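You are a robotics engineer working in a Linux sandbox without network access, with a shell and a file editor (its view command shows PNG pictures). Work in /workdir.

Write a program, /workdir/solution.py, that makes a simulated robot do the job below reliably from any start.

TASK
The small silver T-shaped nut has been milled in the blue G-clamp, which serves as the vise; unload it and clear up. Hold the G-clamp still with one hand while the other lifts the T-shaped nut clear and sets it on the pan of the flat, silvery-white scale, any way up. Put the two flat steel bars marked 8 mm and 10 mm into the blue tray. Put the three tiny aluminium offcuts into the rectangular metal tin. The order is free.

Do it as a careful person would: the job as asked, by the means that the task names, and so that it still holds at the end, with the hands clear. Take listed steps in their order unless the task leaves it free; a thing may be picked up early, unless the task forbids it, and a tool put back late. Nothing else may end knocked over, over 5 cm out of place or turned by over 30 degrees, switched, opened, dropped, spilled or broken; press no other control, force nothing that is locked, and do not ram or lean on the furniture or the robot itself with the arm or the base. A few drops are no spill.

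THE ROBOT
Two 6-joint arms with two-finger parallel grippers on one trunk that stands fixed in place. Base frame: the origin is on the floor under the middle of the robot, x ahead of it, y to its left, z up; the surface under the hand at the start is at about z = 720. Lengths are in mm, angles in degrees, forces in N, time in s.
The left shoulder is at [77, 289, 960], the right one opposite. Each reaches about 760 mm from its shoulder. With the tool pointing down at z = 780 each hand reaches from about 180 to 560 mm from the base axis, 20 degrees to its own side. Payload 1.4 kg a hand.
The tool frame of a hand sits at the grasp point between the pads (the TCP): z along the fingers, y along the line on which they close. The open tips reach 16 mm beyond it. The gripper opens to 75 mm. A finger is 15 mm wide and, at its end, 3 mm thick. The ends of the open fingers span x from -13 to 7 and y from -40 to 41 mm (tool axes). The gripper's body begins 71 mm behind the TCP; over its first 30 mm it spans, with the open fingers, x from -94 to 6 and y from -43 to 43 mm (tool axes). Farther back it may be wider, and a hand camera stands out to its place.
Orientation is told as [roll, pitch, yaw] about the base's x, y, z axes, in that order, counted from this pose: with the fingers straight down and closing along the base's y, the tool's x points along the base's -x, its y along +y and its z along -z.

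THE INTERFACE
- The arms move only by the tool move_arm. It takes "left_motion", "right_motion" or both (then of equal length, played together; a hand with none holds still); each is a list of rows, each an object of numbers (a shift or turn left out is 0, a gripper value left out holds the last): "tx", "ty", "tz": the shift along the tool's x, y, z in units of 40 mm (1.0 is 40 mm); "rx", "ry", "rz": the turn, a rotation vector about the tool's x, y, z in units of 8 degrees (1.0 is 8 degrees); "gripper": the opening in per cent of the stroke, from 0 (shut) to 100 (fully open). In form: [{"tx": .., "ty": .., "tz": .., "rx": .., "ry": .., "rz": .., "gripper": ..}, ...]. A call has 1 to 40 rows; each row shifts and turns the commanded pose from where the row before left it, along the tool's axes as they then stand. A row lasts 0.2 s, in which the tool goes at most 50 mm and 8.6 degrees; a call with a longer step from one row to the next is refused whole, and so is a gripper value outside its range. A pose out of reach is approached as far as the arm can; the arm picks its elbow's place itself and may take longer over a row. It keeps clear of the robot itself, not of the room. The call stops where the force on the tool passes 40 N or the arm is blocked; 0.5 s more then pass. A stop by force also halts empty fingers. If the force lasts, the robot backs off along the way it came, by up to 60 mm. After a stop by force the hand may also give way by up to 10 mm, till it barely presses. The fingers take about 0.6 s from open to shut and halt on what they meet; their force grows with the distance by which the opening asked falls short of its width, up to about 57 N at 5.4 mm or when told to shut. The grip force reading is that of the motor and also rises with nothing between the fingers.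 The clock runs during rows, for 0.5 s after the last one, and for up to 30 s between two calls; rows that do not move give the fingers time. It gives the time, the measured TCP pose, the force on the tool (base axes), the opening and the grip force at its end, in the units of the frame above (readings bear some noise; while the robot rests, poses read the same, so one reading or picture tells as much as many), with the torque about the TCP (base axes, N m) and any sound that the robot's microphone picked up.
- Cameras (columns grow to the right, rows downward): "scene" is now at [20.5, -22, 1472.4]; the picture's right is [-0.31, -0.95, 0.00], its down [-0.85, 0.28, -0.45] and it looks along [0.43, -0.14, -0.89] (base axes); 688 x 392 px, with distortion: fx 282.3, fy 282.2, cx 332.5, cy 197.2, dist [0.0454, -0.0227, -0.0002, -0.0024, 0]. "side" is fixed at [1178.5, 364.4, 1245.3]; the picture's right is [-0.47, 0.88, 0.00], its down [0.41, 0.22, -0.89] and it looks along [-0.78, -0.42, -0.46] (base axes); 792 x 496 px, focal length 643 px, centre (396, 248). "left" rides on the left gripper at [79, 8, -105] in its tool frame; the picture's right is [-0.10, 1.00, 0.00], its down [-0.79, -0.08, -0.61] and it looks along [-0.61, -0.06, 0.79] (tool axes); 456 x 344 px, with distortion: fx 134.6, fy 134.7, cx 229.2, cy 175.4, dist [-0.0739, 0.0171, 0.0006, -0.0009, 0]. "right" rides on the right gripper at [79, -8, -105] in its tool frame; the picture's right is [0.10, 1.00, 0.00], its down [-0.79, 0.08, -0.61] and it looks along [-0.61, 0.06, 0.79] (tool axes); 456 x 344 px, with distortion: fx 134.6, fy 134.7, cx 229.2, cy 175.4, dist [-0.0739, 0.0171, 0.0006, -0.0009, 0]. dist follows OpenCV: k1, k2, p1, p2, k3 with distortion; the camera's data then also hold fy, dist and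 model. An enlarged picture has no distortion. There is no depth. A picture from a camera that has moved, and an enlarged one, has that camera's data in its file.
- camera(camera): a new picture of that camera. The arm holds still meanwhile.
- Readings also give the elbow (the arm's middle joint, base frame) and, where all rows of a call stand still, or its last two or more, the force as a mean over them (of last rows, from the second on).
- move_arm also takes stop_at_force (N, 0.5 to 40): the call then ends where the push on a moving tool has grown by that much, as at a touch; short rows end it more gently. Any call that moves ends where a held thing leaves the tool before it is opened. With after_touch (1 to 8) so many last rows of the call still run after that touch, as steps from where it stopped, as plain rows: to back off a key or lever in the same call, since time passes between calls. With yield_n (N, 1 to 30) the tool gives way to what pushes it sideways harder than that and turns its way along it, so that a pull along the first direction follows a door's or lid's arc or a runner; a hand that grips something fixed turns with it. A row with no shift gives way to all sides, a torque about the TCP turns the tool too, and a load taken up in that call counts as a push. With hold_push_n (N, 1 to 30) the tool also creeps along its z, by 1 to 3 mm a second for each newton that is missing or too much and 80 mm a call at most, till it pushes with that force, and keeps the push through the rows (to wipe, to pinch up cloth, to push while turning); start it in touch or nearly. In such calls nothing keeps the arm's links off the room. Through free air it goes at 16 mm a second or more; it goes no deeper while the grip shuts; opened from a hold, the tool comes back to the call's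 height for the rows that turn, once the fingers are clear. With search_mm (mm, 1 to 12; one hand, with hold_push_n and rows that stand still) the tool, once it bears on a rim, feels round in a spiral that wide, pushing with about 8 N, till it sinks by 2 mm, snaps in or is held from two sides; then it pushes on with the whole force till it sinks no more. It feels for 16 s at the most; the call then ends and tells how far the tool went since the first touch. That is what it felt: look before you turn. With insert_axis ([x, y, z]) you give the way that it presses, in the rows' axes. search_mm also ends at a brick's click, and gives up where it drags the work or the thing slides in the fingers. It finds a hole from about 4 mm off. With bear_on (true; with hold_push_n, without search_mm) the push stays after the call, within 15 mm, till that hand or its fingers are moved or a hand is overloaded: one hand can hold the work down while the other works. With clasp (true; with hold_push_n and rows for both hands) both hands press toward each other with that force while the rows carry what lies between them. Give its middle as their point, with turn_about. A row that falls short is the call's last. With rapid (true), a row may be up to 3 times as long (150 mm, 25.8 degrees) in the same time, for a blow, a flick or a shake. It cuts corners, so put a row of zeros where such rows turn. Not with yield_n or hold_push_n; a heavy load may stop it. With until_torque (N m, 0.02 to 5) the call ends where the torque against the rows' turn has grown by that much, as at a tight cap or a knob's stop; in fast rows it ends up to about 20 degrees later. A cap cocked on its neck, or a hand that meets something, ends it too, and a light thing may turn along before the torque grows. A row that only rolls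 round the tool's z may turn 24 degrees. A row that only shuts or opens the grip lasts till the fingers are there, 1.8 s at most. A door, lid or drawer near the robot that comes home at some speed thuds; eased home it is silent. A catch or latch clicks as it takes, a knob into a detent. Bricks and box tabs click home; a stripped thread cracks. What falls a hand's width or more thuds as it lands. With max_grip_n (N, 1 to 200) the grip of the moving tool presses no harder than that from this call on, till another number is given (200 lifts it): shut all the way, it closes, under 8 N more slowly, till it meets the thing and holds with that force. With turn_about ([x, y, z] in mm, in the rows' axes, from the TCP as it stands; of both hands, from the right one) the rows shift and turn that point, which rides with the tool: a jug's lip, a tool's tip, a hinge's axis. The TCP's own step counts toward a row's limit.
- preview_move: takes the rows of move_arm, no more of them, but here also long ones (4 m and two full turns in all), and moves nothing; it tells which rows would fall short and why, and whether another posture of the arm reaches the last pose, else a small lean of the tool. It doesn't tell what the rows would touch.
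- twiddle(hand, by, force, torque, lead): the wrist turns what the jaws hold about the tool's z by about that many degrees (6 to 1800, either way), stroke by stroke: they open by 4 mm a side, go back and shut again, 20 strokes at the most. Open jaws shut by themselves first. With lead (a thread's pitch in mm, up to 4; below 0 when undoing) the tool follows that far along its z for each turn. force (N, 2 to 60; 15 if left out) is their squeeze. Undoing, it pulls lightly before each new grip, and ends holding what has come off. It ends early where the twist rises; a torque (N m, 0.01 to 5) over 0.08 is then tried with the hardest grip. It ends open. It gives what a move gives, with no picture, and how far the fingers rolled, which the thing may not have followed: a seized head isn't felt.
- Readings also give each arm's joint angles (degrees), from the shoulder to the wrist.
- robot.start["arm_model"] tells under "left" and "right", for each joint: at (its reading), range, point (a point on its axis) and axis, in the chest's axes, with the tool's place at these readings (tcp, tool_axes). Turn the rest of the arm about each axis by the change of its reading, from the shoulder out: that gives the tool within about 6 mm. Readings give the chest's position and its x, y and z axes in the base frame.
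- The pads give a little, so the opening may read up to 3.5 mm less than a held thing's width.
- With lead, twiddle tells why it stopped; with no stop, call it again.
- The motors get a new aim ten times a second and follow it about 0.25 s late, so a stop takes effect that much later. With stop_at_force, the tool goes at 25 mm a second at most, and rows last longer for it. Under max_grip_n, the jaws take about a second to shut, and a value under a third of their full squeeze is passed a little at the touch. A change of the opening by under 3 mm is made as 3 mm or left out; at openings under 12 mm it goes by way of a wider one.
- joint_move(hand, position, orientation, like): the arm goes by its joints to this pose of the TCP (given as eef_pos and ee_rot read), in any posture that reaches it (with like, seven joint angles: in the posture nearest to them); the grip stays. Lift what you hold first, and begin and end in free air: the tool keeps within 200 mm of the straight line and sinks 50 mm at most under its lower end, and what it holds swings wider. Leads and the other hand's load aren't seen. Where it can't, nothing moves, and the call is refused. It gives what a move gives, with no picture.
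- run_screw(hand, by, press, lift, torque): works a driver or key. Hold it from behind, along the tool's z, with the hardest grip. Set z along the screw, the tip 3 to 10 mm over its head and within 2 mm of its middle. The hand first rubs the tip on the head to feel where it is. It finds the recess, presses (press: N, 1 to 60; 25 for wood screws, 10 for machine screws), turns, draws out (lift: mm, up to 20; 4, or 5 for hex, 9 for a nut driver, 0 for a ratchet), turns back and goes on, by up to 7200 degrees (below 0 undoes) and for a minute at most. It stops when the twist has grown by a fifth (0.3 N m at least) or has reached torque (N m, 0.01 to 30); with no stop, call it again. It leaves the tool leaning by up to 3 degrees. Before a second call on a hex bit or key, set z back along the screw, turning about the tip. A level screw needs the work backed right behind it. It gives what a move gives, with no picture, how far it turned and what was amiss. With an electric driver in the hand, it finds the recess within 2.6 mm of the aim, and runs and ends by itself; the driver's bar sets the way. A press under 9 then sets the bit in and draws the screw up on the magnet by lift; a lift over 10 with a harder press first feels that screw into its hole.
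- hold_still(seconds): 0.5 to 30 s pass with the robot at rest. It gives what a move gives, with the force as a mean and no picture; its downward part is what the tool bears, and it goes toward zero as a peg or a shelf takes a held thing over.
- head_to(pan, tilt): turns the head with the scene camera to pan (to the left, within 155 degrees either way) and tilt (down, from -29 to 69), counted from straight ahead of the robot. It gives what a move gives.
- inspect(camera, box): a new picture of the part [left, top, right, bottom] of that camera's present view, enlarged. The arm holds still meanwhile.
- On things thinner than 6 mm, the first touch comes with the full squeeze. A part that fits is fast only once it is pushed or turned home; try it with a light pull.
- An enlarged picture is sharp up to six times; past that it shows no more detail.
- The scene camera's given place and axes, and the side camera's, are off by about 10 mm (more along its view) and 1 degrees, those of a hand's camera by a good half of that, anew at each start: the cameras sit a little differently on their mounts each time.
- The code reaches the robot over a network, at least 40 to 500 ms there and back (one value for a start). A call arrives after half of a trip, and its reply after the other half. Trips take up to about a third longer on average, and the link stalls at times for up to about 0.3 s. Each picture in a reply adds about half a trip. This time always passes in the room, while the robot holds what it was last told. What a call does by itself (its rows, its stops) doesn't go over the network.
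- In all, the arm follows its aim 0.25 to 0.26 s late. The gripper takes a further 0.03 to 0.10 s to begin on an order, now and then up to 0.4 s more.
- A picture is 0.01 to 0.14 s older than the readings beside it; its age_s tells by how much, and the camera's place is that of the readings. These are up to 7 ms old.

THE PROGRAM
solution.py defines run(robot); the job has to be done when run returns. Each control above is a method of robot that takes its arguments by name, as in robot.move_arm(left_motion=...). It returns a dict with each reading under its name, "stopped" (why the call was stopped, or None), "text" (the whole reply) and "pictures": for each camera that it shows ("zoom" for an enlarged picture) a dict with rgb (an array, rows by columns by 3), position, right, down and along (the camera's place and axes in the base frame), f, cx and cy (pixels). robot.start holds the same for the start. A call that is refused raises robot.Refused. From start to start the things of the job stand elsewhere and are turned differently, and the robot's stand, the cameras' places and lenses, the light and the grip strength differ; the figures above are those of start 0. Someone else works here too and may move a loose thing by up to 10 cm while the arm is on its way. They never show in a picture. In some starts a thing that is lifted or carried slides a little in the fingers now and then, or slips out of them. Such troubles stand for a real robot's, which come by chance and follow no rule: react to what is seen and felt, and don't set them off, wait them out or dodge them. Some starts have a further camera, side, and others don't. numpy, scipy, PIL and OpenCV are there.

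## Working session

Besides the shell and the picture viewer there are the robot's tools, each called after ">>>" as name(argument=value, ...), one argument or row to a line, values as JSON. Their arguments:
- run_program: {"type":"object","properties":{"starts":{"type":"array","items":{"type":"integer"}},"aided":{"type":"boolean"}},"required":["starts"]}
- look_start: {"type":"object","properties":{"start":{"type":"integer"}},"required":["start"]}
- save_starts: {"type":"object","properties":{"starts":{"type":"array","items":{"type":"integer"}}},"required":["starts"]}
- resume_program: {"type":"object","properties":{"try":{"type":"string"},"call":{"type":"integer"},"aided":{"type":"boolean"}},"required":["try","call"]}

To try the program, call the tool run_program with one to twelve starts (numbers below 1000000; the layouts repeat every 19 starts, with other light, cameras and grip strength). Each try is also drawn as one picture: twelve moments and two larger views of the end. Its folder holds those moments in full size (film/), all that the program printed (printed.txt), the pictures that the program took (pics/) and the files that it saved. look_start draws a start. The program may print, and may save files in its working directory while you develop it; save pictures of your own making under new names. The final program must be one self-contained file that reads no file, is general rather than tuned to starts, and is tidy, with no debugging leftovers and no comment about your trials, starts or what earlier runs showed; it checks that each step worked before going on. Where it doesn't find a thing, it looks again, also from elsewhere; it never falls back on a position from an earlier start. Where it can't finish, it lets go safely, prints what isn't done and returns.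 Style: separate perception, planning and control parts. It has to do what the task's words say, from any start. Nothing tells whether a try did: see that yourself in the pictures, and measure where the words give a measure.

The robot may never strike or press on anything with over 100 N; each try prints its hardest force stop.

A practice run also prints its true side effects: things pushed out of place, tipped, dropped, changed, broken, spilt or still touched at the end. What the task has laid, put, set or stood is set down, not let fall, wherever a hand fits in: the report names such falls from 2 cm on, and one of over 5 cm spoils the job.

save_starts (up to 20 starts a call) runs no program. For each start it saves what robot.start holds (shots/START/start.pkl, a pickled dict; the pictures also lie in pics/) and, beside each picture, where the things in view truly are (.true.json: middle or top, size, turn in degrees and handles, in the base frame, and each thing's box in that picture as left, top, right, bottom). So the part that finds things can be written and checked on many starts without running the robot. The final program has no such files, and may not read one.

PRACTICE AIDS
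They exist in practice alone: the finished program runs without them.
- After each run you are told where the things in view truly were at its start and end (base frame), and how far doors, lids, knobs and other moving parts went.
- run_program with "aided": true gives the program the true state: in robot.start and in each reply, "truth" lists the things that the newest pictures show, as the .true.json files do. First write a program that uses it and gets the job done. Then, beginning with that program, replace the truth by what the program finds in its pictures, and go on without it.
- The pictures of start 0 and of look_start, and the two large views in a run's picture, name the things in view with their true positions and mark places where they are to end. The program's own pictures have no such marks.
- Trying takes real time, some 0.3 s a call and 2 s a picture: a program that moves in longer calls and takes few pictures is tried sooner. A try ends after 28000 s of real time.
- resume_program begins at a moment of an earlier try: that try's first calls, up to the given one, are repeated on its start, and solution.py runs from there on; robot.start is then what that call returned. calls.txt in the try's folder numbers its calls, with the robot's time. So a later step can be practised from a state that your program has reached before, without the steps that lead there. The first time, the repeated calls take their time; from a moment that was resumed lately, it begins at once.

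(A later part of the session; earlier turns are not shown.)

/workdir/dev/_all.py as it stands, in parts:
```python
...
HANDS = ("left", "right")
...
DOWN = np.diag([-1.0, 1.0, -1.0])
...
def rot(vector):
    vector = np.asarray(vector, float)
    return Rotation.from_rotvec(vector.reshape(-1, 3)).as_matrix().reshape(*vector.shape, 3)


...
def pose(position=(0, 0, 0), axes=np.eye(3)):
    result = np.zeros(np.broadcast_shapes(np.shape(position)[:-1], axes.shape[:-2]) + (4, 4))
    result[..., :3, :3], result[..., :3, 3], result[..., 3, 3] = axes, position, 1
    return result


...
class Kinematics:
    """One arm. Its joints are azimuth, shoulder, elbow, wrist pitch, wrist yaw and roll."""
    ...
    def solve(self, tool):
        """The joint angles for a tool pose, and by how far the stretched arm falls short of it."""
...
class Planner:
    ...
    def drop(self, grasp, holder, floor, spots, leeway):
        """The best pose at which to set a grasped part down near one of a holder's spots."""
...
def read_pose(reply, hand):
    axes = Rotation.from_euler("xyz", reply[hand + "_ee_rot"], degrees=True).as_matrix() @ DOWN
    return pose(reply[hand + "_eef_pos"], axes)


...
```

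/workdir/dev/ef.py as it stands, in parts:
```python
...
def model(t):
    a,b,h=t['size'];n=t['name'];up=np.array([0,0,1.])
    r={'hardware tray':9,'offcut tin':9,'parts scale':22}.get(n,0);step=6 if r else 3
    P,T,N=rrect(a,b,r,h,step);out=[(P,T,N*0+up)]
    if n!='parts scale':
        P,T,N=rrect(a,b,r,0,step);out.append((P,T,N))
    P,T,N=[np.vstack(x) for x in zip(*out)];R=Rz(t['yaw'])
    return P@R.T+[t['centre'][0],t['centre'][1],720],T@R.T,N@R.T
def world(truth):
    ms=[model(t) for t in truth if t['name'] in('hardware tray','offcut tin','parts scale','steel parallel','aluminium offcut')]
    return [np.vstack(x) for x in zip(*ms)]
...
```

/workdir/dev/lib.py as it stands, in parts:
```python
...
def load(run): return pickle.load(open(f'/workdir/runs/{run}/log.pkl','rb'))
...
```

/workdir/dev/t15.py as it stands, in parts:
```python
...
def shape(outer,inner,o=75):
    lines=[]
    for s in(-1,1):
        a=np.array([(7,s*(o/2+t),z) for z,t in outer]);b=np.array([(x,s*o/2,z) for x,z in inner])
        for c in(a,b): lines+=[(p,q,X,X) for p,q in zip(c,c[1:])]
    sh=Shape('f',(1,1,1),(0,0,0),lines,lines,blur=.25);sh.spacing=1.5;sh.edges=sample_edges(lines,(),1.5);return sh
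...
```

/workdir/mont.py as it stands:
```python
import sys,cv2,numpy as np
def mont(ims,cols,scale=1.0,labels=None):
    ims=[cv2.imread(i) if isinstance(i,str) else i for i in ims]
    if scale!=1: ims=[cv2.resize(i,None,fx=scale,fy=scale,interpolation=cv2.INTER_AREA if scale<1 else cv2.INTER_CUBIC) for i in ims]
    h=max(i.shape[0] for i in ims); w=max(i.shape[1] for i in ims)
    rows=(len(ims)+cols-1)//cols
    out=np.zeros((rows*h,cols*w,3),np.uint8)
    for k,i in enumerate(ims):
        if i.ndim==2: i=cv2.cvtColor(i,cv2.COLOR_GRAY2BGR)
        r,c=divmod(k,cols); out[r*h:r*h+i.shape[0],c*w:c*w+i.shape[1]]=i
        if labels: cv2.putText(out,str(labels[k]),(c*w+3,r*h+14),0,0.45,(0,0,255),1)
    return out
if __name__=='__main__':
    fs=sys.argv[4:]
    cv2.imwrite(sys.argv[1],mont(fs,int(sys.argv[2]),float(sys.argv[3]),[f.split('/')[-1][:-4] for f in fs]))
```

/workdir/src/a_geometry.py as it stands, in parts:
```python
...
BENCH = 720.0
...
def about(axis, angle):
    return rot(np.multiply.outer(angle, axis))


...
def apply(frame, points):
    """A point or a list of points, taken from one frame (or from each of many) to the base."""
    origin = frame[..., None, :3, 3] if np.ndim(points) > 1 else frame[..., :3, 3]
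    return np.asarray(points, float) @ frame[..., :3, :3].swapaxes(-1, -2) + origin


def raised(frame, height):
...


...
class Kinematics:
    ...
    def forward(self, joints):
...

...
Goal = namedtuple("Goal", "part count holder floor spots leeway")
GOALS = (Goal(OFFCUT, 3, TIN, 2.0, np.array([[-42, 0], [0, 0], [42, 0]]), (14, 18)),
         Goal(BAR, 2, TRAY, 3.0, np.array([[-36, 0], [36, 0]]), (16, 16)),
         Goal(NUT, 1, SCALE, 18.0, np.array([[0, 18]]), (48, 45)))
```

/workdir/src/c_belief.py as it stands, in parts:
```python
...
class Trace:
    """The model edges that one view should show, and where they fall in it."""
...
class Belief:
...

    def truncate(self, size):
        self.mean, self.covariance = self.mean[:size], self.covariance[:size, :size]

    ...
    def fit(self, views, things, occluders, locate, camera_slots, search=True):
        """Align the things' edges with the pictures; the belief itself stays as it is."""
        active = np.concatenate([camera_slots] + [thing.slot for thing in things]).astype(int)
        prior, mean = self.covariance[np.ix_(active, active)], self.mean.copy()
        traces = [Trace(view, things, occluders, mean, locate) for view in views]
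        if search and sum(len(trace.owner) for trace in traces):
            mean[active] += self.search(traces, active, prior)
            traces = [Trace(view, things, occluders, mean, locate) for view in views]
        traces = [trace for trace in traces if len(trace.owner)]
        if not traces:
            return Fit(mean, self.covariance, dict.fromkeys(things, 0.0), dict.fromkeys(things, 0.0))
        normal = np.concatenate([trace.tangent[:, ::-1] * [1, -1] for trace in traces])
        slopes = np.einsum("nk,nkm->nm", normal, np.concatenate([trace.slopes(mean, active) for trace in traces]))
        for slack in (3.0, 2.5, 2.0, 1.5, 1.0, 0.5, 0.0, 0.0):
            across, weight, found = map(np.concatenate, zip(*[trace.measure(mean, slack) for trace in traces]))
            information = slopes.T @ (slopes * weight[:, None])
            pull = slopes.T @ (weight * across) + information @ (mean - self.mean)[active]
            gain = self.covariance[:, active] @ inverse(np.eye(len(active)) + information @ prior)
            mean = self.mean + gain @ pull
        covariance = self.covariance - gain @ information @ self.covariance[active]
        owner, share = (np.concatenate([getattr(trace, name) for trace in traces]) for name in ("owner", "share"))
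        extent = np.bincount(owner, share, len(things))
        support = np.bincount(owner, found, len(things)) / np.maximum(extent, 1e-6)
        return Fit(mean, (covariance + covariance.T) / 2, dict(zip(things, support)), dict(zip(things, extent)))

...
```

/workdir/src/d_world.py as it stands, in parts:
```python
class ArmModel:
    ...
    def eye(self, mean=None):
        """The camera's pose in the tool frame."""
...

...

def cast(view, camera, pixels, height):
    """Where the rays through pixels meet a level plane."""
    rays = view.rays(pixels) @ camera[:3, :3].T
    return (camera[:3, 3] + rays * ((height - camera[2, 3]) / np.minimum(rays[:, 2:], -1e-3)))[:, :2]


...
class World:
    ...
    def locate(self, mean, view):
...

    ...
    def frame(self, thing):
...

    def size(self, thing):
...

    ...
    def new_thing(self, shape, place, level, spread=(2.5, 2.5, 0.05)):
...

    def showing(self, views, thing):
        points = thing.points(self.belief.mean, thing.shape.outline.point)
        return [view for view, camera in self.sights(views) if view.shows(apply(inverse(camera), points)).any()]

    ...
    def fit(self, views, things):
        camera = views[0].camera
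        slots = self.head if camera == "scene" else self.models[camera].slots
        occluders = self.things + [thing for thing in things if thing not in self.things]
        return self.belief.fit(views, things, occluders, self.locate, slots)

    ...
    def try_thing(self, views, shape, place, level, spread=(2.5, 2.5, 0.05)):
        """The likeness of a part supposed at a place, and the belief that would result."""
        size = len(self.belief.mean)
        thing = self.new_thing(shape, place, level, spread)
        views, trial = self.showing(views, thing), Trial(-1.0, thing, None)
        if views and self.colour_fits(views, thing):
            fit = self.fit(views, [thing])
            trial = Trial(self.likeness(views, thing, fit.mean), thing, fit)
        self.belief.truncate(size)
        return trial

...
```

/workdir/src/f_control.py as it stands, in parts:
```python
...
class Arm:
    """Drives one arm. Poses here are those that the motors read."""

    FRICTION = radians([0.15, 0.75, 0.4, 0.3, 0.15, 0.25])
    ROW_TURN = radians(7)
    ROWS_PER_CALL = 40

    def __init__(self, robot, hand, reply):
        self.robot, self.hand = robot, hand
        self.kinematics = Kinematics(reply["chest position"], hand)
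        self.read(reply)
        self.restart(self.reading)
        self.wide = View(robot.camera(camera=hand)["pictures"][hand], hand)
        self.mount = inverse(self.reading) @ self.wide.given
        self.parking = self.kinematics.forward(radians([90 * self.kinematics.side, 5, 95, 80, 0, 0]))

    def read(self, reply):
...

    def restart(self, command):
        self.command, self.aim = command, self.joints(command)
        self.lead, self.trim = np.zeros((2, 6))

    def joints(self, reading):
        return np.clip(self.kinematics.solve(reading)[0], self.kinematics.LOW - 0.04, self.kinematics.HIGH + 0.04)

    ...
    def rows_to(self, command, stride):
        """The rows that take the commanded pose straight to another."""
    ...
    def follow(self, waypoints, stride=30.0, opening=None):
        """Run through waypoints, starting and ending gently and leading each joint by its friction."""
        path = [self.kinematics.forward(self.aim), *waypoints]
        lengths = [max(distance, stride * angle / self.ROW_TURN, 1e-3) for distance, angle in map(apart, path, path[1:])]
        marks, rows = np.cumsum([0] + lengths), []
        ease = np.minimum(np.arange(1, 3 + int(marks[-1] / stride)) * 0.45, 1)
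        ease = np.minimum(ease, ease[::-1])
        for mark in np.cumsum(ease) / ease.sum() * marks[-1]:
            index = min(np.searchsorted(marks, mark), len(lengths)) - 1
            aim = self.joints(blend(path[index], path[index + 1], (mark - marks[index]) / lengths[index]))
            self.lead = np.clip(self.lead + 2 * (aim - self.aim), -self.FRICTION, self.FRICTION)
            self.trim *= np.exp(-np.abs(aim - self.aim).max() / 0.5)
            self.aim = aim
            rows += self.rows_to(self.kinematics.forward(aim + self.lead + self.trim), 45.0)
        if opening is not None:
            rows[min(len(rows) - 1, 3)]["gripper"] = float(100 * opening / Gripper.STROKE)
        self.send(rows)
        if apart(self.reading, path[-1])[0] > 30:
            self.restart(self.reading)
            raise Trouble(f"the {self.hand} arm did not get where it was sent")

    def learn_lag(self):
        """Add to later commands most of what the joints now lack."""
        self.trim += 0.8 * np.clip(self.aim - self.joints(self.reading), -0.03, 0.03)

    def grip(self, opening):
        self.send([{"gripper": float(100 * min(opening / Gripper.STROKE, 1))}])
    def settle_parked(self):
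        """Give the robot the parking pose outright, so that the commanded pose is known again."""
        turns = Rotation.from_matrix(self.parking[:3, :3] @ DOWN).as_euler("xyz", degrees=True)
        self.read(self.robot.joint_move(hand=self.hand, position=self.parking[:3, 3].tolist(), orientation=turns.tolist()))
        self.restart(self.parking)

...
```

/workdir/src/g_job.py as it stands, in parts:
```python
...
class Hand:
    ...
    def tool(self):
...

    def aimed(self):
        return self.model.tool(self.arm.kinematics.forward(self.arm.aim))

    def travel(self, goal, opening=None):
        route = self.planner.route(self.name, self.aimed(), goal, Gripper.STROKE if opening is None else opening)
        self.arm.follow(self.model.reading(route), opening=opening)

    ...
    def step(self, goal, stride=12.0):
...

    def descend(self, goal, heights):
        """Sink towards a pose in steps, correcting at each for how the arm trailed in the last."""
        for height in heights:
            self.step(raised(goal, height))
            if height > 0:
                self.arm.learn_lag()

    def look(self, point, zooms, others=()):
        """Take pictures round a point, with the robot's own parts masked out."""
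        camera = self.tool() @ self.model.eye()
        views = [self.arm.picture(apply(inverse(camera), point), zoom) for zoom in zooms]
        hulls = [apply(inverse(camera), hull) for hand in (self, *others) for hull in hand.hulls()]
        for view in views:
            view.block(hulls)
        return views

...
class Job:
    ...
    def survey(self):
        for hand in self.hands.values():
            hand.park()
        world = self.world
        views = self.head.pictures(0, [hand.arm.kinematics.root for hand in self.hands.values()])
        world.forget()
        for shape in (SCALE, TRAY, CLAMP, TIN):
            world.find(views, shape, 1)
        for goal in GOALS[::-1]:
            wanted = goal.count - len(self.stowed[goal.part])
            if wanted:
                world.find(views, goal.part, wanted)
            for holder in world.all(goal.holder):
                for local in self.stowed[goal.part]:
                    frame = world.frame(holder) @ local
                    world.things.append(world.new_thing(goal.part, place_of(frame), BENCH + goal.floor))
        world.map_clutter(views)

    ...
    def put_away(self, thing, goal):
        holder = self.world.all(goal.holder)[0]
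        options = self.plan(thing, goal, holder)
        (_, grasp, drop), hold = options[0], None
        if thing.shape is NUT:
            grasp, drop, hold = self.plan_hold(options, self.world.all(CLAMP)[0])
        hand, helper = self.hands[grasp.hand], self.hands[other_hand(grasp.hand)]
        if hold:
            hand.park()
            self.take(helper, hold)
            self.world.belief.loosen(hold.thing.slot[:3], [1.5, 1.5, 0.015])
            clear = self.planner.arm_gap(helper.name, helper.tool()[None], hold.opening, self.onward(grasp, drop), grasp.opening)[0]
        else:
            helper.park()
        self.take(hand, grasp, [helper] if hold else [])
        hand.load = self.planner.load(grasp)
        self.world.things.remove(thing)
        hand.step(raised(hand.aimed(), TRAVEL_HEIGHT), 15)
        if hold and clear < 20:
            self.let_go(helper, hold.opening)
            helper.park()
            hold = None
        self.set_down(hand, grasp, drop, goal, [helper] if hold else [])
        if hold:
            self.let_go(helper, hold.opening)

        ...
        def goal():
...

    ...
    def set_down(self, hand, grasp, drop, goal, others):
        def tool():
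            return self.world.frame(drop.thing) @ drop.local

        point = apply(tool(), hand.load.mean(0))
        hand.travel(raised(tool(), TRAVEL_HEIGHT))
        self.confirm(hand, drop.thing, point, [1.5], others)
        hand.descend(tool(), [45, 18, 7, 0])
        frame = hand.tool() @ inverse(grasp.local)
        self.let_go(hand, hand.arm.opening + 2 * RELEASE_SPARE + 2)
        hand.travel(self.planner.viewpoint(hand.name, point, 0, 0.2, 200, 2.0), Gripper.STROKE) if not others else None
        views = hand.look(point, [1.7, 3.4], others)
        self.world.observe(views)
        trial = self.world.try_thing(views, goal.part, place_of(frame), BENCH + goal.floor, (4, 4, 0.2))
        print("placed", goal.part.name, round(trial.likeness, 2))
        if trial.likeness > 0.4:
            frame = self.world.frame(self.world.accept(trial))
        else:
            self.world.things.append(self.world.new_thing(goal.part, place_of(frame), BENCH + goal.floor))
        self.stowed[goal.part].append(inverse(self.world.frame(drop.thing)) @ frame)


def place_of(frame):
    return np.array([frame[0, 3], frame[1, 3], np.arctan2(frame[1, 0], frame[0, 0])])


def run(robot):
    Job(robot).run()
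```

```bash
cd /workdir && cut -c1-220 runs/009_start0/dbg.txt | head -120; ls runs/009_start0
```

```text
[6 9s]  travel left to [ 60.  550.7 999.2] err [ 0.9 -1.4  0.4] open 75.0
[7 14s]  travel right to [  60.  -550.7  999.2] err [-1.3  0.8 -0.3] open 75.0
[22 15s]   accept scale 0.93 
[22 15s] find scale [ 521. -409.]
[22 15s]   accept tray 0.85 (7.7 19.1 1°)
[22 15s] find tray [ 468. -228.](7.7 19.1 1°)
[22 15s]   accept clamp 0.92 (5.9 19.9 1°)
[22 15s] find clamp [556. -62.](5.9 19.9 1°)
[22 15s]   accept tin 0.82 (-1.6 19.6 2°)
[22 15s] find tin [537. 316.](-1.6 19.6 2°)
[22 15s]   accept nut 0.81 (6.0 22.2 1°)
[22 15s] find nut [608. -73.](6.0 22.2 1°)
[22 15s]   accept bar 0.97 (5.4 23.2 1°)
[22 15s]   accept bar 0.86 (2.7 18.0 1°)
[22 15s] find bar [ 602. -213.](5.5 23.2 1°) [405.  71.](2.7 18.0 1°)
[22 15s]   accept offcut 0.95 (0.1 24.5 3°)
[22 15s]   accept offcut 0.94 (2.8 21.5 2°)
[22 15s]   accept offcut 0.92 (4.0 22.2 1°)
[22 15s] find offcut [643. 294.](-0.0 24.7 3°) [550. 104.](2.8 21.6 2°) [595.  37.](4.0 22.2 1°)
[23 44s]  travel left to [505.4 136.9 872.7] err [0.2 0.9 1. ] open 75.0
[25 44s] observe left scale 1.00/5 tray 0.93/31(8.6 18.8 1°) clamp 0.73/230(6.4 20.0 1°) tin 0.75/194(-1.2 19.7 2°) nut 0.72/127(6.2 21.8 1°) bar 0.89/56(6.4 22.7 1°) bar 0.94/136(2.4 17.3 1°) offcut 0.93/52(0.3 24.2 3°)
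[26 49s]  travel left to [497.5 344.9 882.5] err [-0.8  1.1 -1.2] open 75.0
[28 49s] observe left tray 0.74/24(9.2 18.5 1°) clamp 0.56/27(6.5 19.9 1°) tin 0.93/269(-1.6 19.6 2°) bar 0.68/83(2.3 17.0 1°) offcut 0.73/64(-1.0 23.5 2°) offcut 0.97/20(2.4 20.7 1°) offcut 0.75/20(3.7 21.6 1°)
[29 56s]  travel left to [447.5 -55.9 845.7] err [-1.1  1.4 -0.3] open 75.0
[31 56s] observe left scale 0.83/43(13.9 22.3 2°) tray 0.98/158(10.0 18.0 2°) clamp 0.78/387(6.4 19.8 2°) nut 0.73/110(6.3 21.7 1°) bar 0.80/126(8.2 22.1 1°) bar 0.91/34(2.0 16.2 1°) offcut 0.85/77(1.8 20.4 1°) offcut 0.
[32 66s]  travel left to [ 61.7 545.2 999.7] err [-1.2 -0.7 -0.6] open 75.0
[33 71s]  travel right to [ 487.4 -305.6  884.6] err [1.8 0.5 0.2] open 75.0
[35 71s] observe right scale 0.93/275(13.8 21.0 2°) tray 0.92/249(9.4 17.2 2°) clamp 0.59/218(6.4 19.0 2°) nut 0.51/119(6.3 20.9 1°) bar 0.80/137(7.9 21.2 2°) offcut 0.91/29(3.3 20.8 1°)
[36 76s]  travel right to [ 444.5 -262.3  880.8] err [-0.6 -1.7  0. ] open 75.0
[38 76s] observe right scale 0.94/101(14.1 20.6 2°) tray 0.94/277(9.5 17.2 2°) clamp 0.65/255(6.3 19.1 2°) tin 0.49/17(-2.7 18.7 2°) nut 0.50/105(6.3 21.0 1°) bar 0.72/160(7.9 21.2 2°) offcut 0.69/12(-2.0 22.9 3°) offcut
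[39 81s]  travel right to [450.9 -31.6 853.9] err [-2.   0.5 -1.5] open 75.0
[41 81s] observe right scale 1.00/29(14.8 20.1 2°) tray 0.94/136(9.9 16.8 2°) clamp 0.73/409(6.4 18.8 2°) nut 0.66/115(6.3 20.8 1°) bar 0.90/150(8.5 21.0 2°) bar 0.85/32(1.6 15.3 1°) offcut 0.84/22(-2.6 23.0 3°) offcut 0
[42 92s]  travel right to [  86.5 -529.9 1000.4] err [-0.9 -4.2  2.5] open 75.0
[42 92s] TAKE offcut left c0.1 l22 r0 s0 m12 o46 w21
[43 99s]  travel left to [637.  291.1 810.8] err [-0.3  1.3  1.2] open 46.0
[45 99s] observe left tin 0.95/60(-3.3 18.6 2°) offcut 0.77/100(-2.6 22.8 3°)
[46 102s]   step left to [637.  291.  766.8] err [ 0.4  0.6 -0. ] ang 0.3 open 46.0
[47 102s] observe left tin 1.00/27(-3.3 18.6 2°) offcut 0.87/38(-2.6 22.9 3°)
[48 104s]   step left to [637.  291.  754.8] err [-2.8 -0.  -4. ] ang 0.4 open 46.0
[49 106s]   step left to [637.  291.  745.8] err [ 1.6 -0.   3.2] ang 0.2 open 46.0
[50 107s]   step left to [637.  291.  738.8] err [-0.7  0.2  0.8] ang 0.2 open 46.0
[51 109s] grip left 0 -> 22.0
[52 111s]   step left to [637.  291.  810.8] err [1.2 0.9 2.6] ang 0.6 open 22.0
[52 111s] SET tin c0.0 [ 0. -1.  3.]
[53 113s]  travel left to [533.1 314.9 813.9] err [1.8 0.5 0.2] open 22.0
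[54 113s] observe left tin 0.88/115(-3.6 18.6 2°) offcut 0.97/29(1.4 19.7 1°) offcut 0.93/10(3.2 20.8 2°)
[55 115s]   step left to [532.8 315.  786.9] err [-0.4  0.4 -2.1] ang 0.3 open 22.0
[56 117s]   step left to [532.8 315.  759.9] err [-0.5 -0.2 -0.5] ang 0.1 open 22.0
[57 118s]   step left to [532.8 315.  748.9] err [-0.3 -0.3  0.5] ang 0.1 open 22.0
[58 120s]   step left to [532.8 315.  741.9] err [0.7 0.2 3.5] ang 0.1 open 22.0
[59 121s] grip left 38 -> 37.8
[60 123s]   step left to [532.8 315.  813.9] err [-0.2 -0.2  0.1] ang 0.3 open 38.0
[61 126s]  travel left to [582.4 308.  841.7] err [-1.3  0.7 -1.6] open 75.0
[63 126s] observe left tin 0.98/132(-3.6 17.7 2°)
[63 126s] PRINT placed offcut 0.69
[63 126s]   accept offcut 0.69 (-2.3 16.8 2°)
[63 126s] TAKE offcut left c0.0 l18 r0 s-1 m30 o42 w17
[64 133s]  travel left to [548.  104.6 810.4] err [ 1.5  0.4 -1.6] open 42.0
[66 133s] observe left scale 0.98/7 tray 0.68/14(10.0 16.6 2°) clamp 0.68/77(6.4 18.8 2°) nut 0.86/38(6.5 20.8 1°) bar 0.87/33(8.7 20.8 2°) bar 0.90/106(1.5 15.3 1°) offcut 0.91/97(1.6 19.7 1°) offcut 0.73/66(3.1 20.7 2°
[67 137s]   step left to [548.  104.6 766.4] err [1.3 1.2 1.5] ang 0.1 open 42.0
[68 137s] observe left clamp 0.77/62(6.5 18.8 2°) nut 0.81/42(6.5 20.8 1°) bar 0.99/33(8.7 20.8 2°) bar 0.93/59(1.5 15.3 1°) offcut 0.85/52(1.5 19.7 1°) offcut 0.47/12(3.1 20.7 2°)
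[69 139s]   step left to [548.  104.6 754.4] err [-0.4  0.   0.2] ang 0.4 open 42.0
[70 140s]   step left to [548.  104.6 745.4] err [-2.  -0.  -2.2] ang 0.7 open 42.0
[71 142s]   step left to [548.  104.6 738.4] err [ 1.5 -1.   1.8] ang 0.2 open 42.0
[72 144s] grip left 0 -> 17.0
[73 146s]   step left to [548.  104.6 810.4] err [-0.6  1.  -3.5] ang 0.5 open 17.0
[73 146s] SET tin c0.5 [40. -1.  3.]
[74 148s]  travel left to [527.1 356.6 813.7] err [-1.5  0.4 -0.9] open 17.0
[75 148s] observe left clamp 0.44/15(6.5 18.8 2°) tin 0.91/87(-3.3 17.9 2°) bar 0.87/39(1.5 15.4 1°) offcut 0.69/9(3.2 20.7 2°) offcut 0.54/19(-2.3 17.0 2°)
[76 151s]   step left to [527.2 356.7 786.7] err [-2.3 -0.8 -1.2] ang 0.5 open 17.0
[77 153s]   step left to [527.2 356.7 759.7] err [1.2 0.9 1.4] ang 0.3 open 16.8
[78 154s]   step left to [527.2 356.7 748.7] err [-0.8  0.5 -0.9] ang 0.2 open 16.8
[79 156s]   step left to [527.2 356.7 741.7] err [-1.2 -0.6  2.9] ang 0.3 open 16.8
[80 157s] grip left 33 -> 32.8
[81 159s]   step left to [527.2 356.7 813.7] err [ 0.4 -0.2 -1. ] ang 0.3 open 32.8
[82 164s]  travel left to [563.  360.6 836.6] err [-0.7 -0.1 -1.2] open 75.0
[84 164s] observe left tin 0.95/143(-5.2 18.0 2°) offcut 0.89/115(-4.3 17.1 2°)
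[84 164s] PRINT placed offcut 0.67
[84 164s]   accept offcut 0.67 (-5.2 17.8 1°)
[84 164s] TAKE offcut left c0.2 l26 r0 s-1 m15 o44 w21
[85 171s]  travel left to [590.1  37.  810.7] err [ 0.2 -0.8 -2.3] open 44.0
[87 171s] observe left clamp 0.74/293(6.3 18.8 1°) nut 0.71/183(6.3 20.7 1°) bar 0.96/70(8.8 20.7 2°) offcut 0.96/101(3.3 20.8 2°)
[88 175s]   step left to [590.3  37.  766.7] err [ -3.6   3.6 -12. ] ang 1.4 open 44.0
[89 175s] observe left clamp 0.83/88(6.3 18.8 1°) nut 0.86/116(6.3 20.7 1°) offcut 0.83/51(3.3 20.8 2°)
[90 177s]   step left to [590.3  37.  754.7] err [-0.6  1.1 -4.9] ang 0.2 open 44.0
[91 179s]   step left to [590.3  37.  745.7] err [ 1.  -1.   5.3] ang 0.4 open 44.0
[92 180s]   step left to [590.3  37.  738.7] err [ 2.  -1.6  6.9] ang 0.7 open 44.0
[93 182s] grip left 0 -> 20.8
[94 184s]   step left to [590.3  37.  810.7] err [ 4.6 -0.2 16.4] ang 1.6 open 20.8
[94 184s] SET tin c0.5 [-40.  -2.   4.]
[95 187s]  travel left to [544.1 281.2 814.3] err [ 0.8  1.3 -0.4] open 20.6
[96 187s] observe left scale 0.00/6 tray 0.77/55(9.7 16.5 2°) clamp 0.68/45(6.3 18.8 1°) tin 0.85/62(-5.3 18.3 2°) bar 0.89/46(1.3 15.5 1°) offcut 0.88/62(-4.5 17.4 2°) offcut 0.94/35(-5.3 18.0 1°)
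[97 190s]   step left to [544.2 281.4 787.3] err [-0.9  0.9 -0.5] ang 0.2 open 20.6
[98 191s]   step left to [544.2 281.4 760.3] err [0.3 1.5 0.7] ang 0.2 open 20.6
[99 193s]   step left to [544.2 281.4 749.3] err [-0.3  0.7  0.2] ang 0.3 open 20.6
[100 194s]   step left to [544.2 281.4 742.3] err [-0.1 -0.   6.5] ang 0.2 open 20.6
[101 195s] grip left 37 -> 36.8
[102 197s]   step left to [544.2 281.4 814.3] err [-0.5 -0.3 -0.4] ang 0.6 open 36.8
[103 202s]  travel left to [578.9 267.2 843.3] err [0.8 1.  0.4] open 74.8
[105 202s] observe left tin 0.99/135(-5.3 18.2 2°) offcut 0.97/116(-4.4 17.3 2°) offcut 0.95/104(-5.5 18.2 2°)
[105 202s] PRINT placed offcut 0.77
[105 202s]   accept offcut 0.77 (-3.0 16.9 2°)
[106 211s]  travel left to [  59.9  542.5 1000.2] err [ 1.   0.5 -0.4] open 74.8
[106 211s] TAKE bar right c0.0 l20 r0 s1 m-14 o59 w35
[107 218s]  travel right to [ 605.9 -218.3  810.6] err [ 6.3 -0.4  1. ] open 60.0
[109 218s] Traceback (most recent call last):
  File "/workdir/dev/dbg.py", line 72, in main
    try: G['run'](R)
         ~~~~~~~~^^^
  File "/workdir/dev/_all.py", line 1594, in run
    Job(robot).run()
    ~~~~~~~~~~~~~~^^
  File "/workdir/dev/_all.py", line 1422, in run
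    if not self.work():
           ~~~~~~~~~^^
  File "/workdir/dev/_all.py", line 1469, in work
    self.put_away(thing, goal)
    ~~~~~~~~~~~~~^^^^^^^^^^^^^
  File "/workdir/dev/_all.py", line 1531, in put_away
    self.take(hand, grasp, [helper] if hold else [])
calls.txt
dbg.txt
film
film.png
log.pkl
ob_025.jpg
ob_028.jpg
ob_031.jpg
ob_035.jpg
ob_038.jpg
ob_041.jpg
ob_045.jpg
ob_047.jpg
ob_054.jpg
ob_063.jpg
ob_066.jpg
ob_068.jpg
ob_075.jpg
ob_084.jpg
ob_087.jpg
ob_089.jpg
ob_096.jpg
ob_105.jpg
pics
printed.txt
solution.py
```

View /workdir/runs/009_start0/film.png

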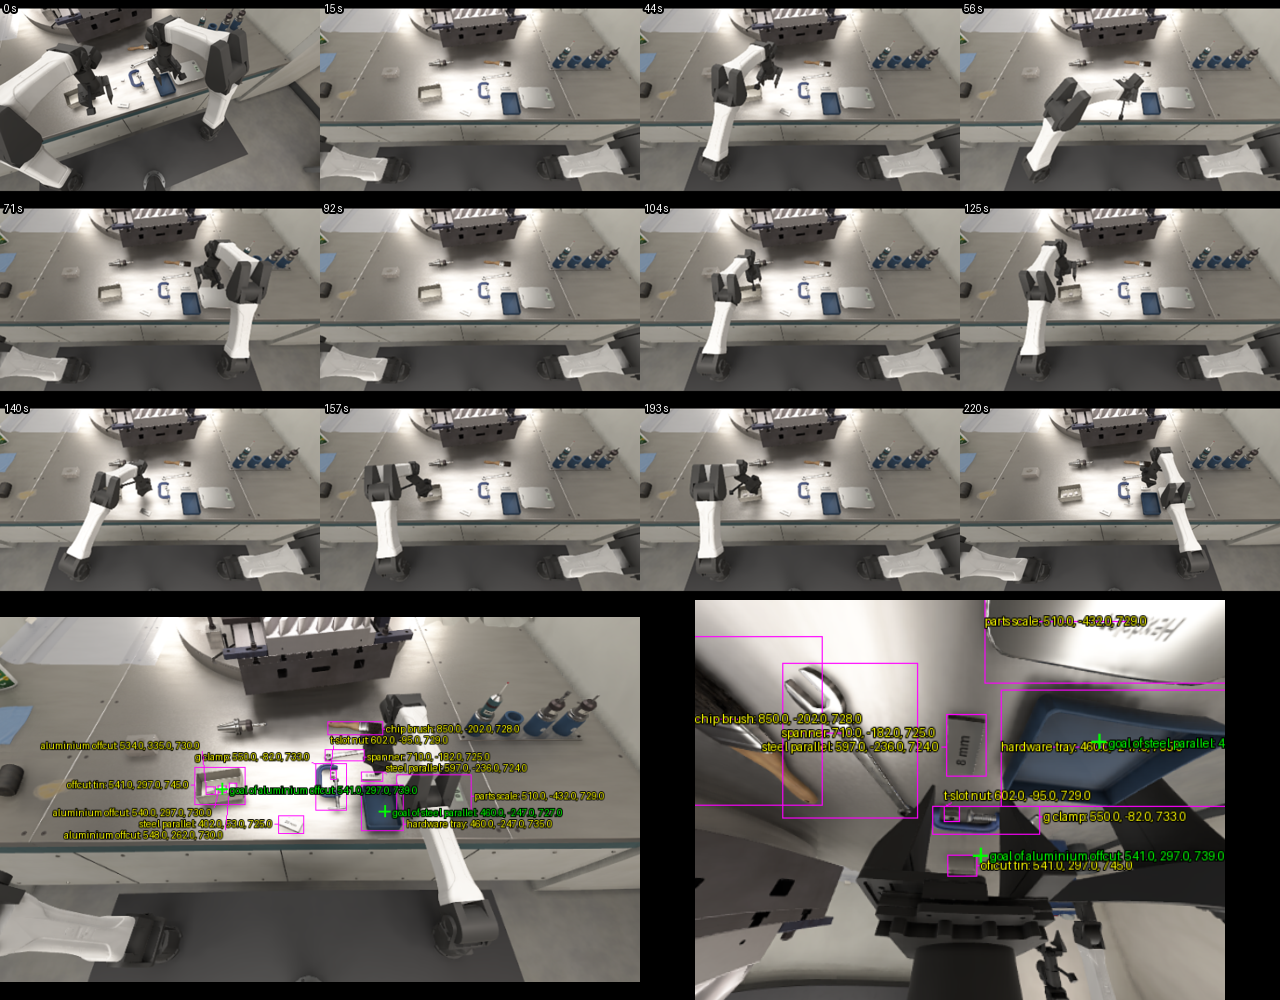

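```bash
cd /workdir && cat > dev/t21.py <<'E'
from lib import *
L=load(sys.argv[1]);a,b=int(sys.argv[2]),int(sys.argv[3])
K={h:Kinematics(L[0][2]['chest position'],h) for h in HANDS}
C={h:read_pose(L[1][2],h) for h in HANDS};prev={h:K[h].solve(C[h])[0] for h in HANDS};pc=dict(prev)
for i,(n,k,r) in enumerate(L):
    if n=='joint_move': C[k['hand']]=pose(k['position'],Rotation.from_euler('xyz',k['orientation'],degrees=True).as_matrix()@DOWN)
    if n!='move_arm': continue
    for h in HANDS:
        if h+'_motion' not in k: continue
        for row in k[h+'_motion']:
            C[h]=C[h]@pose(40*np.array([row.get(x,0) for x in('tx','ty','tz')]),rot(radians(8)*np.array([row.get(x,0) for x in('rx','ry','rz')])))
        qc=K[h].solve(C[h])[0];q=K[h].solve(read_pose(r,h))[0]
        if a<=i<=b: print(i,h[0],len(k[h+'_motion']),'q',degrees(q).round(0),'dc',degrees(qc-pc[h]).round(1),'lag',degrees(qc-q).round(2),'F',r[h+'_wrist_force'])
        pc[h]=qc
E
python3 dev/t21.py 009_start0 43 107
```

```text
43 l 29 q [ -4.  70.  34.  51.   6. -17.] dc [-94.   67.6 -63.8 -27.5   6.2 -17.1] lag [-0.33  1.85 -2.38  1.49  0.29 -0.04] F [-9.9, 0.7, 0.3]
46 l 5 q [ -4.  72.  40.  44.   5. -16.] dc [-0.   0.7  8.9 -9.9 -0.4  0.7] lag [-0.31  0.48  0.96 -0.63  0.21  0.22] F [0.7, -0.2, 2.5]
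48 l 3 q [ -4.  73.  42.  41.   6. -16.] dc [-0.1  0.8  1.4 -2.1  0.1  0.2] lag [-0.26  0.73 -0.39  0.06  0.08  0.38] F [6.1, 0.0, 0.4]
49 l 2 q [ -4.  74.  41.  41.   6. -16.] dc [ 0.   0.9 -0.4 -0.8 -0.   0.1] lag [-0.27  0.63  0.72 -0.66  0.07  0.45] F [-2.2, 0.4, 1.0]
50 l 2 q [ -4.  74.  42.  40.   6. -16.] dc [-0.   0.6  1.  -1.4 -0.   0.1] lag [-0.3   0.69  0.69 -0.92  0.13  0.47] F [-0.9, -0.1, 1.7]
51 l 1 q [ -4.  74.  42.  40.   6. -16.] dc [0. 0. 0. 0. 0. 0.] lag [-0.29  0.76  0.47 -0.82  0.01  0.3 ] F [-5.5, 0.5, 2.8]
52 l 6 q [ -4.  70.  34.  51.   6. -16.] dc [ 0.2 -5.6 -9.1 13.1 -0.1  0. ] lag [-0.16 -0.17 -1.13  0.89 -0.15  0.05] F [-7.2, 0.2, -1.9]
53 l 5 q [-0. 40. 90. 25. -0. -2.] dc [  3.5 -30.3  57.1 -27.3  -5.9  14.4] lag [ 0.07 -0.89  0.61 -0.08 -0.15  0.42] F [6.3, -0.5, -1.0]
55 l 4 q [-0. 43. 93. 19.  0. -2.] dc [-0.1  4.2  2.9 -5.1  0.8 -0.5] lag [-0.07  0.51  0.27 -0.02  0.44 -0.05] F [1.4, -0.1, 0.8]
56 l 4 q [-1. 46. 94. 15.  0. -2.] dc [-0.2  3.1  1.1 -4.3  0.2 -0.1] lag [-0.05  0.57  0.24 -0.11  0.33 -0.11] F [-0.7, 0.2, 2.0]
57 l 2 q [-1. 47. 94. 14.  0. -2.] dc [-0.   1.4  0.3 -1.8 -0.  -0. ] lag [-0.03  0.65  0.29 -0.3   0.29 -0.11] F [0.6, -1.1, 1.5]
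58 l 2 q [-1. 48. 94. 13.  0. -2.] dc [ 0.   1.   0.2 -1.2 -0.  -0. ] lag [-0.07  1.06  0.43 -0.72  0.28 -0.16] F [-1.7, 0.1, 2.9]
59 l 1 q [-1. 48. 94. 13.  0. -2.] dc [0. 0. 0. 0. 0. 0.] lag [-0.02  1.08  0.42 -0.61  0.66 -0.11] F [-3.0, -0.6, 3.3]
60 l 6 q [-0. 40. 91. 25.  0. -2.] dc [  0.2 -10.   -4.3  12.7  -0.1   0.2] lag [ 0.09 -0.89 -0.29  0.04  0.27  0.23] F [0.6, -0.5, -3.7]
61 l 4 q [-1. 64. 38. 64.  1. -3.] dc [ -1.1  25.6 -52.3  39.    0.3  -1.4] lag [-0.23  0.46 -0.23 -0.05  0.21 -0.34] F [-12.5, 0.2, -1.2]
64 l 14 q [-23.  62.  49.  56. -16.  58.] dc [-21.9  -3.9  11.8  -8.4 -17.3  61.5] lag [-0.16 -1.27  1.06 -0.42 -0.41  0.36] F [0.7, 0.7, -0.9]
67 l 5 q [-23.  64.  53.  49. -16.  58.] dc [-0.4  4.4  4.1 -7.2 -0.1 -1. ] lag [-0.34  0.72  0.79 -0.61 -0.09 -0.34] F [1.1, 0.2, 0.7]
69 l 3 q [-24.  65.  55.  46. -16.  57.] dc [-0.2  1.4  0.7 -1.9  0.  -0.1] lag [-0.3   1.35 -0.56  0.45 -0.04 -0.29] F [0.7, 0.5, 1.4]
70 l 2 q [-24.  67.  54.  46. -16.  57.] dc [-0.   1.3 -0.5 -0.5  0.1  0. ] lag [-0.23  0.66  0.34 -0.5   0.02 -0.15] F [-2.3, 1.7, 1.6]
71 l 2 q [-24.  67.  54.  45. -16.  57.] dc [ 0.   0.3  0.7 -1.5  0.1  0.1] lag [-0.2   0.73  0.73 -0.55 -0.   -0.06] F [3.0, -0.6, 1.4]
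72 l 1 q [-24.  67.  54.  45. -16.  57.] dc [0. 0. 0. 0. 0. 0.] lag [-0.2   0.57  0.75 -0.44  0.02 -0.15] F [-6.9, 3.4, 1.4]
73 l 6 q [-23.  62.  48.  56. -16.  57.] dc [ 0.4 -7.  -6.7 12.1 -0.1  0.3] lag [-0.04 -1.3  -0.19  0.04 -0.11  0.13] F [-8.4, 2.7, -1.4]
74 l 10 q [  5.  48.  74.  51. -17.  79.] dc [ 29.  -13.6  26.2  -5.4  -1.1  21.7] lag [ 0.18 -0.67  0.02 -0.29 -0.42  0.04] F [7.3, 0.5, -0.6]
76 l 4 q [  6.  51.  75.  48. -17.  79.] dc [ 0.3  4.4  1.1 -3.7 -0.3  0.3] lag [ 0.26  0.71  0.18 -0.57 -0.31  0.35] F [-2.5, -0.2, 0.6]
77 l 4 q [  6.  54.  77.  43. -18.  79.] dc [ 0.   2.7  1.5 -4.4 -0.1 -0. ] lag [ 0.09  0.85  0.33 -0.42 -0.26  0.21] F [0.9, -1.0, 2.0]
78 l 2 q [  6.  55.  78.  41. -18.  79.] dc [-0.1  1.3  0.5 -1.6  0.  -0.1] lag [ 0.02  1.07 -0.41  0.24 -0.24  0.12] F [0.3, 0.6, 1.0]
79 l 2 q [  6.  55.  77.  41. -18.  79.] dc [-0.1  1.  -0.3 -0.5  0.  -0.1] lag [ 0.04  1.36 -0.2  -0.6  -0.14 -0.02] F [-9.8, -1.5, 4.1]
80 l 1 q [  6.  55.  77.  42. -18.  79.] dc [0. 0. 0. 0. 0. 0.] lag [-0.04  1.33 -0.14 -0.71 -0.03 -0.02] F [-6.2, -1.1, 2.5]
81 l 6 q [  6.  49.  72.  53. -18.  79.] dc [ 0.1 -8.6 -5.1 12.   0.   0.1] lag [ 0.07 -1.04 -0.22  0.12 -0.02  0.12] F [-7.3, -0.9, -1.2]
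82 l 21 q [ 5. 67. 33. 70. -0. -2.] dc [ -1.2  19.9 -39.9  18.   18.1 -81.9] lag [-0.26  0.86 -0.9   0.55  0.51 -0.32] F [-13.3, -0.7, -1.4]
85 l 13 q [-29.  73.  29.  49.   5. -11.] dc [-34.2   5.3  -3.5 -21.7   4.5  -8.5] lag [-0.12  0.55 -0.54  0.08  0.23 -0.09] F [-12.4, 6.7, -0.4]
88 l 5 q [-30.  75.  37.  40.   5. -11.] dc [ -0.4   0.9   9.5 -10.    0.4  -0.4] lag [-0.31 -0.6   0.74 -0.74  0.28 -0.34] F [-4.3, 3.9, 0.1]
90 l 3 q [-30.  75.  39.  37.   5. -11.] dc [-0.1 -0.1  1.1 -2.  -0.   0.1] lag [-0.35 -0.51  0.07  0.02  0.25 -0.21] F [9.3, -5.5, -1.8]
91 l 2 q [-30.  75.  39.  37.   5. -11.] dc [-0.1  0.6  0.  -0.7  0.1 -0. ] lag [-0.33  0.06  0.37 -0.41  0.34 -0.13] F [1.4, 0.0, -0.4]
92 l 2 q [-30.  75.  39.  35.   5. -11.] dc [-0.   1.1  0.4 -1.2  0.1  0.1] lag [-0.24  0.75  0.18 -0.26  0.15 -0.12] F [-10.6, 6.2, 2.2]
93 l 1 q [-30.  75.  39.  36.   5. -11.] dc [0. 0. 0. 0. 0. 0.] lag [-0.22  0.69  0.34 -0.36  0.14 -0.1 ] F [-3.4, 3.4, 1.5]
94 l 6 q [-30.  71.  30.  48.   5. -11.] dc [ 0.4 -5.  -9.5 13.1 -0.2  0.3] lag [-0.22  0.19  0.1  -0.04  0.04  0.1 ] F [-13.3, 7.0, -1.4]
95 l 10 q [ -0.  48.  76.  42. -26.  61.] dc [ 29.7 -24.1  47.   -7.2 -31.4  71.9] lag [ 0.13 -1.16  1.07 -0.82 -0.54  0.15] F [9.3, -0.7, -3.1]
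97 l 4 q [  0.  50.  77.  39. -26.  61.] dc [ 0.5  4.3  0.7 -3.  -0.2  0.2] lag [ 0.06  0.71  0.31 -0.43 -0.22  0.01] F [-2.5, 0.0, 1.5]
98 l 4 q [  0.  53.  79.  35. -26.  61.] dc [-0.1  2.8  1.4 -4.4 -0.  -0.2] lag [-0.07  0.66  0.66 -0.8  -0.31 -0.2 ] F [-2.2, -0.6, 2.1]
99 l 2 q [  0.  54.  80.  32. -26.  61.] dc [-0.1  1.2  0.7 -2.  -0.1 -0.2] lag [-0.11  0.98  0.02 -0.19 -0.36 -0.08] F [1.3, 0.1, 2.4]
100 l 2 q [  0.  54.  80.  32. -26.  61.] dc [-0.1  1.1 -0.2 -0.6 -0.1  0.1] lag [-0.09  1.87 -0.07 -0.8  -0.4   0.12] F [-5.9, 0.3, 5.4]
101 l 1 q [  0.  55.  79.  32. -26.  61.] dc [0. 0. 0. 0. 0. 0.] lag [-0.16  1.04  0.19 -0.86 -0.2   0.03] F [-3.9, -0.7, 2.7]
102 l 6 q [  0.  48.  74.  44. -27.  61.] dc [ 0.2 -8.7 -5.1 12.1  0.   0.2] lag [-0.01 -1.05  0.11 -0.47 -0.11  0.18] F [-2.2, -0.3, -2.4]
103 l 16 q [-6. 65. 35. 66.  0. -2.] dc [ -6.2  18.7 -40.5  23.   27.1 -63.6] lag [-0.37  1.01 -0.82  0.72  0.41 -0.3 ] F [-4.1, 2.1, -0.3]
106 l 27 q [90.  5. 95. 80.  0.  0.] dc [ 96.  -61.7  61.4  14.   -0.6   2.8] lag [ 0.44 -0.85  0.41  0.39 -0.15  0.04] F [1.0, 4.3, 1.6]
107 r 29 q [  4.  74.  24.  76.  22. -79.] dc [ 94.1  67.7 -65.1  -6.2  21.9 -79.4] lag [ 0.23 -2.04  5.4  -1.96  0.24 -0.19] F [-10.0, 0.2, -0.6]
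```

```bash
cd /workdir && python3 - <<'E'
p='src/c_belief.py';s=open(p).read()
s=s.replace('''    def truncate(self, size):''','''    def tie(self, slot, value, sources):
        """Make new entries share the errors of the older ones from which they were worked out."""
        slopes = np.array([value(self.mean + nudge) - value(self.mean) for nudge in 1e-5 * np.eye(len(self.mean))[sources]])
        mixing = np.eye(len(self.mean))
        mixing[np.ix_(slot, sources)] = slopes.T / 1e-5
        self.covariance = mixing @ self.covariance @ mixing.T

    def truncate(self, size):''')
s=s.replace('''        traces = [Trace(view, things, occluders, mean, locate) for view in views]
        if search and''','''        traces = [Trace(view, things, occluders, mean, locate) for view in views if things]
        if search and''')
open(p,'w').write(s)

p='src/d_world.py';s=open(p).read()
s=s.replace('''    def showing(self, views, thing):''','''    def sighted_thing(self, view, shape, place, level, spread):
        """A part supposed at a place in a picture: it moves with the errors of that camera."""
        thing = self.new_thing(shape, place, level, spread)
        marks = apply(self.frame(thing), [[0, 0, shape.size[2]], [10, 0, shape.size[2]]])
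        rays = apply(inverse(self.locate(self.belief.mean, view)), marks)

        def seen_place(mean):
            camera = self.locate(mean, view)
            ways = rays @ camera[:3, :3].T
            middle, ahead = camera[:3, 3] + ways * (marks[:, 2:] - camera[2, 3]) / ways[:, 2:]
            return np.append(middle[:2], (ahead - middle) @ about(Z, place[2])[:, 1] / 10)

        self.belief.tie(thing.slot[:3], seen_place, self.camera_slots(view))
        return thing

    def stow(self, shape, holder, local, floor):
        """Add a part that was set down at a known place in a holder."""
        thing = self.new_thing(shape, place_of(self.frame(holder) @ local), holder.level + floor)
        self.belief.tie(thing.slot[:2], lambda mean: (holder.frame(mean) @ local)[:2, 3], holder.slot[:3])
        self.things.append(thing)
        return thing

    def camera_slots(self, view):
        return self.head if view.camera == "scene" else self.models[view.camera].slots

    def showing(self, views, thing):''')
s=s.replace('''        camera = views[0].camera
        slots = self.head if camera == "scene" else self.models[camera].slots
        occluders = self.things + [thing for thing in things if thing not in self.things]
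        return self.belief.fit(views, things, occluders, self.locate, slots)''','''        occluders = self.things + [thing for thing in things if thing not in self.things]
        return self.belief.fit(views, things, occluders, self.locate, self.camera_slots(views[0]))''')
s=s.replace('''        thing = self.new_thing(shape, place, level, spread)
        views, trial''','''        thing = self.sighted_thing(views[0], shape, place, level, spread)
        views, trial''')
s=s.replace('''def cast(view, camera''','''def place_of(frame):
    return np.array([frame[0, 3], frame[1, 3], np.arctan2(frame[1, 0], frame[0, 0])])


def cast(view, camera''')
open(p,'w').write(s)

p='src/g_job.py';s=open(p).read()
s=s.replace('''def place_of(frame):
    return np.array([frame[0, 3], frame[1, 3], np.arctan2(frame[1, 0], frame[0, 0])])


''','')
s=s.replace('''                    frame = world.frame(holder) @ local
                    world.things.append(world.new_thing(goal.part, place_of(frame), BENCH + goal.floor))''','''                    world.stow(goal.part, holder, local, goal.floor)''')
s=s.replace('''            self.world.things.append(self.world.new_thing(goal.part, place_of(frame), BENCH + goal.floor))''','''            self.world.stow(goal.part, drop.thing, inverse(self.world.frame(drop.thing)) @ frame, goal.floor)''')
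s=s.replace('''    def aimed(self):
        return self.model.tool(self.arm.kinematics.forward(self.arm.aim))

''','').replace('self.aimed()','self.tool()').replace('hand.aimed()','hand.tool()')
s=s.replace('''        for height in heights:
            self.step(raised(goal, height))
            if height > 0:
                self.arm.learn_lag()
''','''        trim = np.zeros(3)
        for height in heights:
            self.step(pose(trim) @ raised(goal, height))
            lack = (raised(goal, height) - self.tool())[:3, 3]
            trim += 0.4 * np.clip(lack, -3, 3)
        for _ in range(2):
            if height == 0 and lack[2] < -1.5:
                trim[2] += max(0.7 * lack[2], -3)
                self.step(pose(trim) @ goal)
                lack = (goal - self.tool())[:3, 3]
''')
open(p,'w').write(s)

p='src/f_control.py';s=open(p).read()
s=s.replace('''    def restart(self, command):
        self.command, self.aim = command, self.joints(command)
        self.lead, self.trim = np.zeros((2, 6))

''','')
s=s.replace('self.restart(self.reading)','self.command = self.reading').replace('self.restart(self.parking)','self.command = self.parking')
s=s.replace('''        path = [self.kinematics.forward(self.aim), *waypoints]
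''','''        path, last = [self.reading, *waypoints], self.joints(self.reading)
        lead = self.joints(self.command) - last
''')
s=s.replace('''            self.lead = np.clip(self.lead + 2 * (aim - self.aim), -self.FRICTION, self.FRICTION)
            self.trim *= np.exp(-np.abs(aim - self.aim).max() / 0.5)
            self.aim = aim
            rows += self.rows_to(self.kinematics.forward(aim + self.lead + self.trim), 45.0)''','''            lead, last = np.clip(lead + 3 * (aim - last), -self.FRICTION, self.FRICTION), aim
            rows += self.rows_to(self.kinematics.forward(aim + lead), 45.0)''')
s=s.replace('''    def learn_lag(self):
        """Add to later commands most of what the joints now lack."""
        self.trim += 0.8 * np.clip(self.aim - self.joints(self.reading), -0.03, 0.03)

''','')
s=s.replace('radians([0.15, 0.75, 0.4, 0.3, 0.15, 0.25])','radians([0.2, 0.8, 0.45, 0.4, 0.2, 0.25])')
open(p,'w').write(s)
p='src/a_geometry.py';s=open(p).read()
s=s.replace('TIN, 2.0,','TIN, 4.0,').replace('TRAY, 3.0,','TRAY, 4.0,')
open(p,'w').write(s)
E
python3 -c "import solution"
```

```text
(no output)
```

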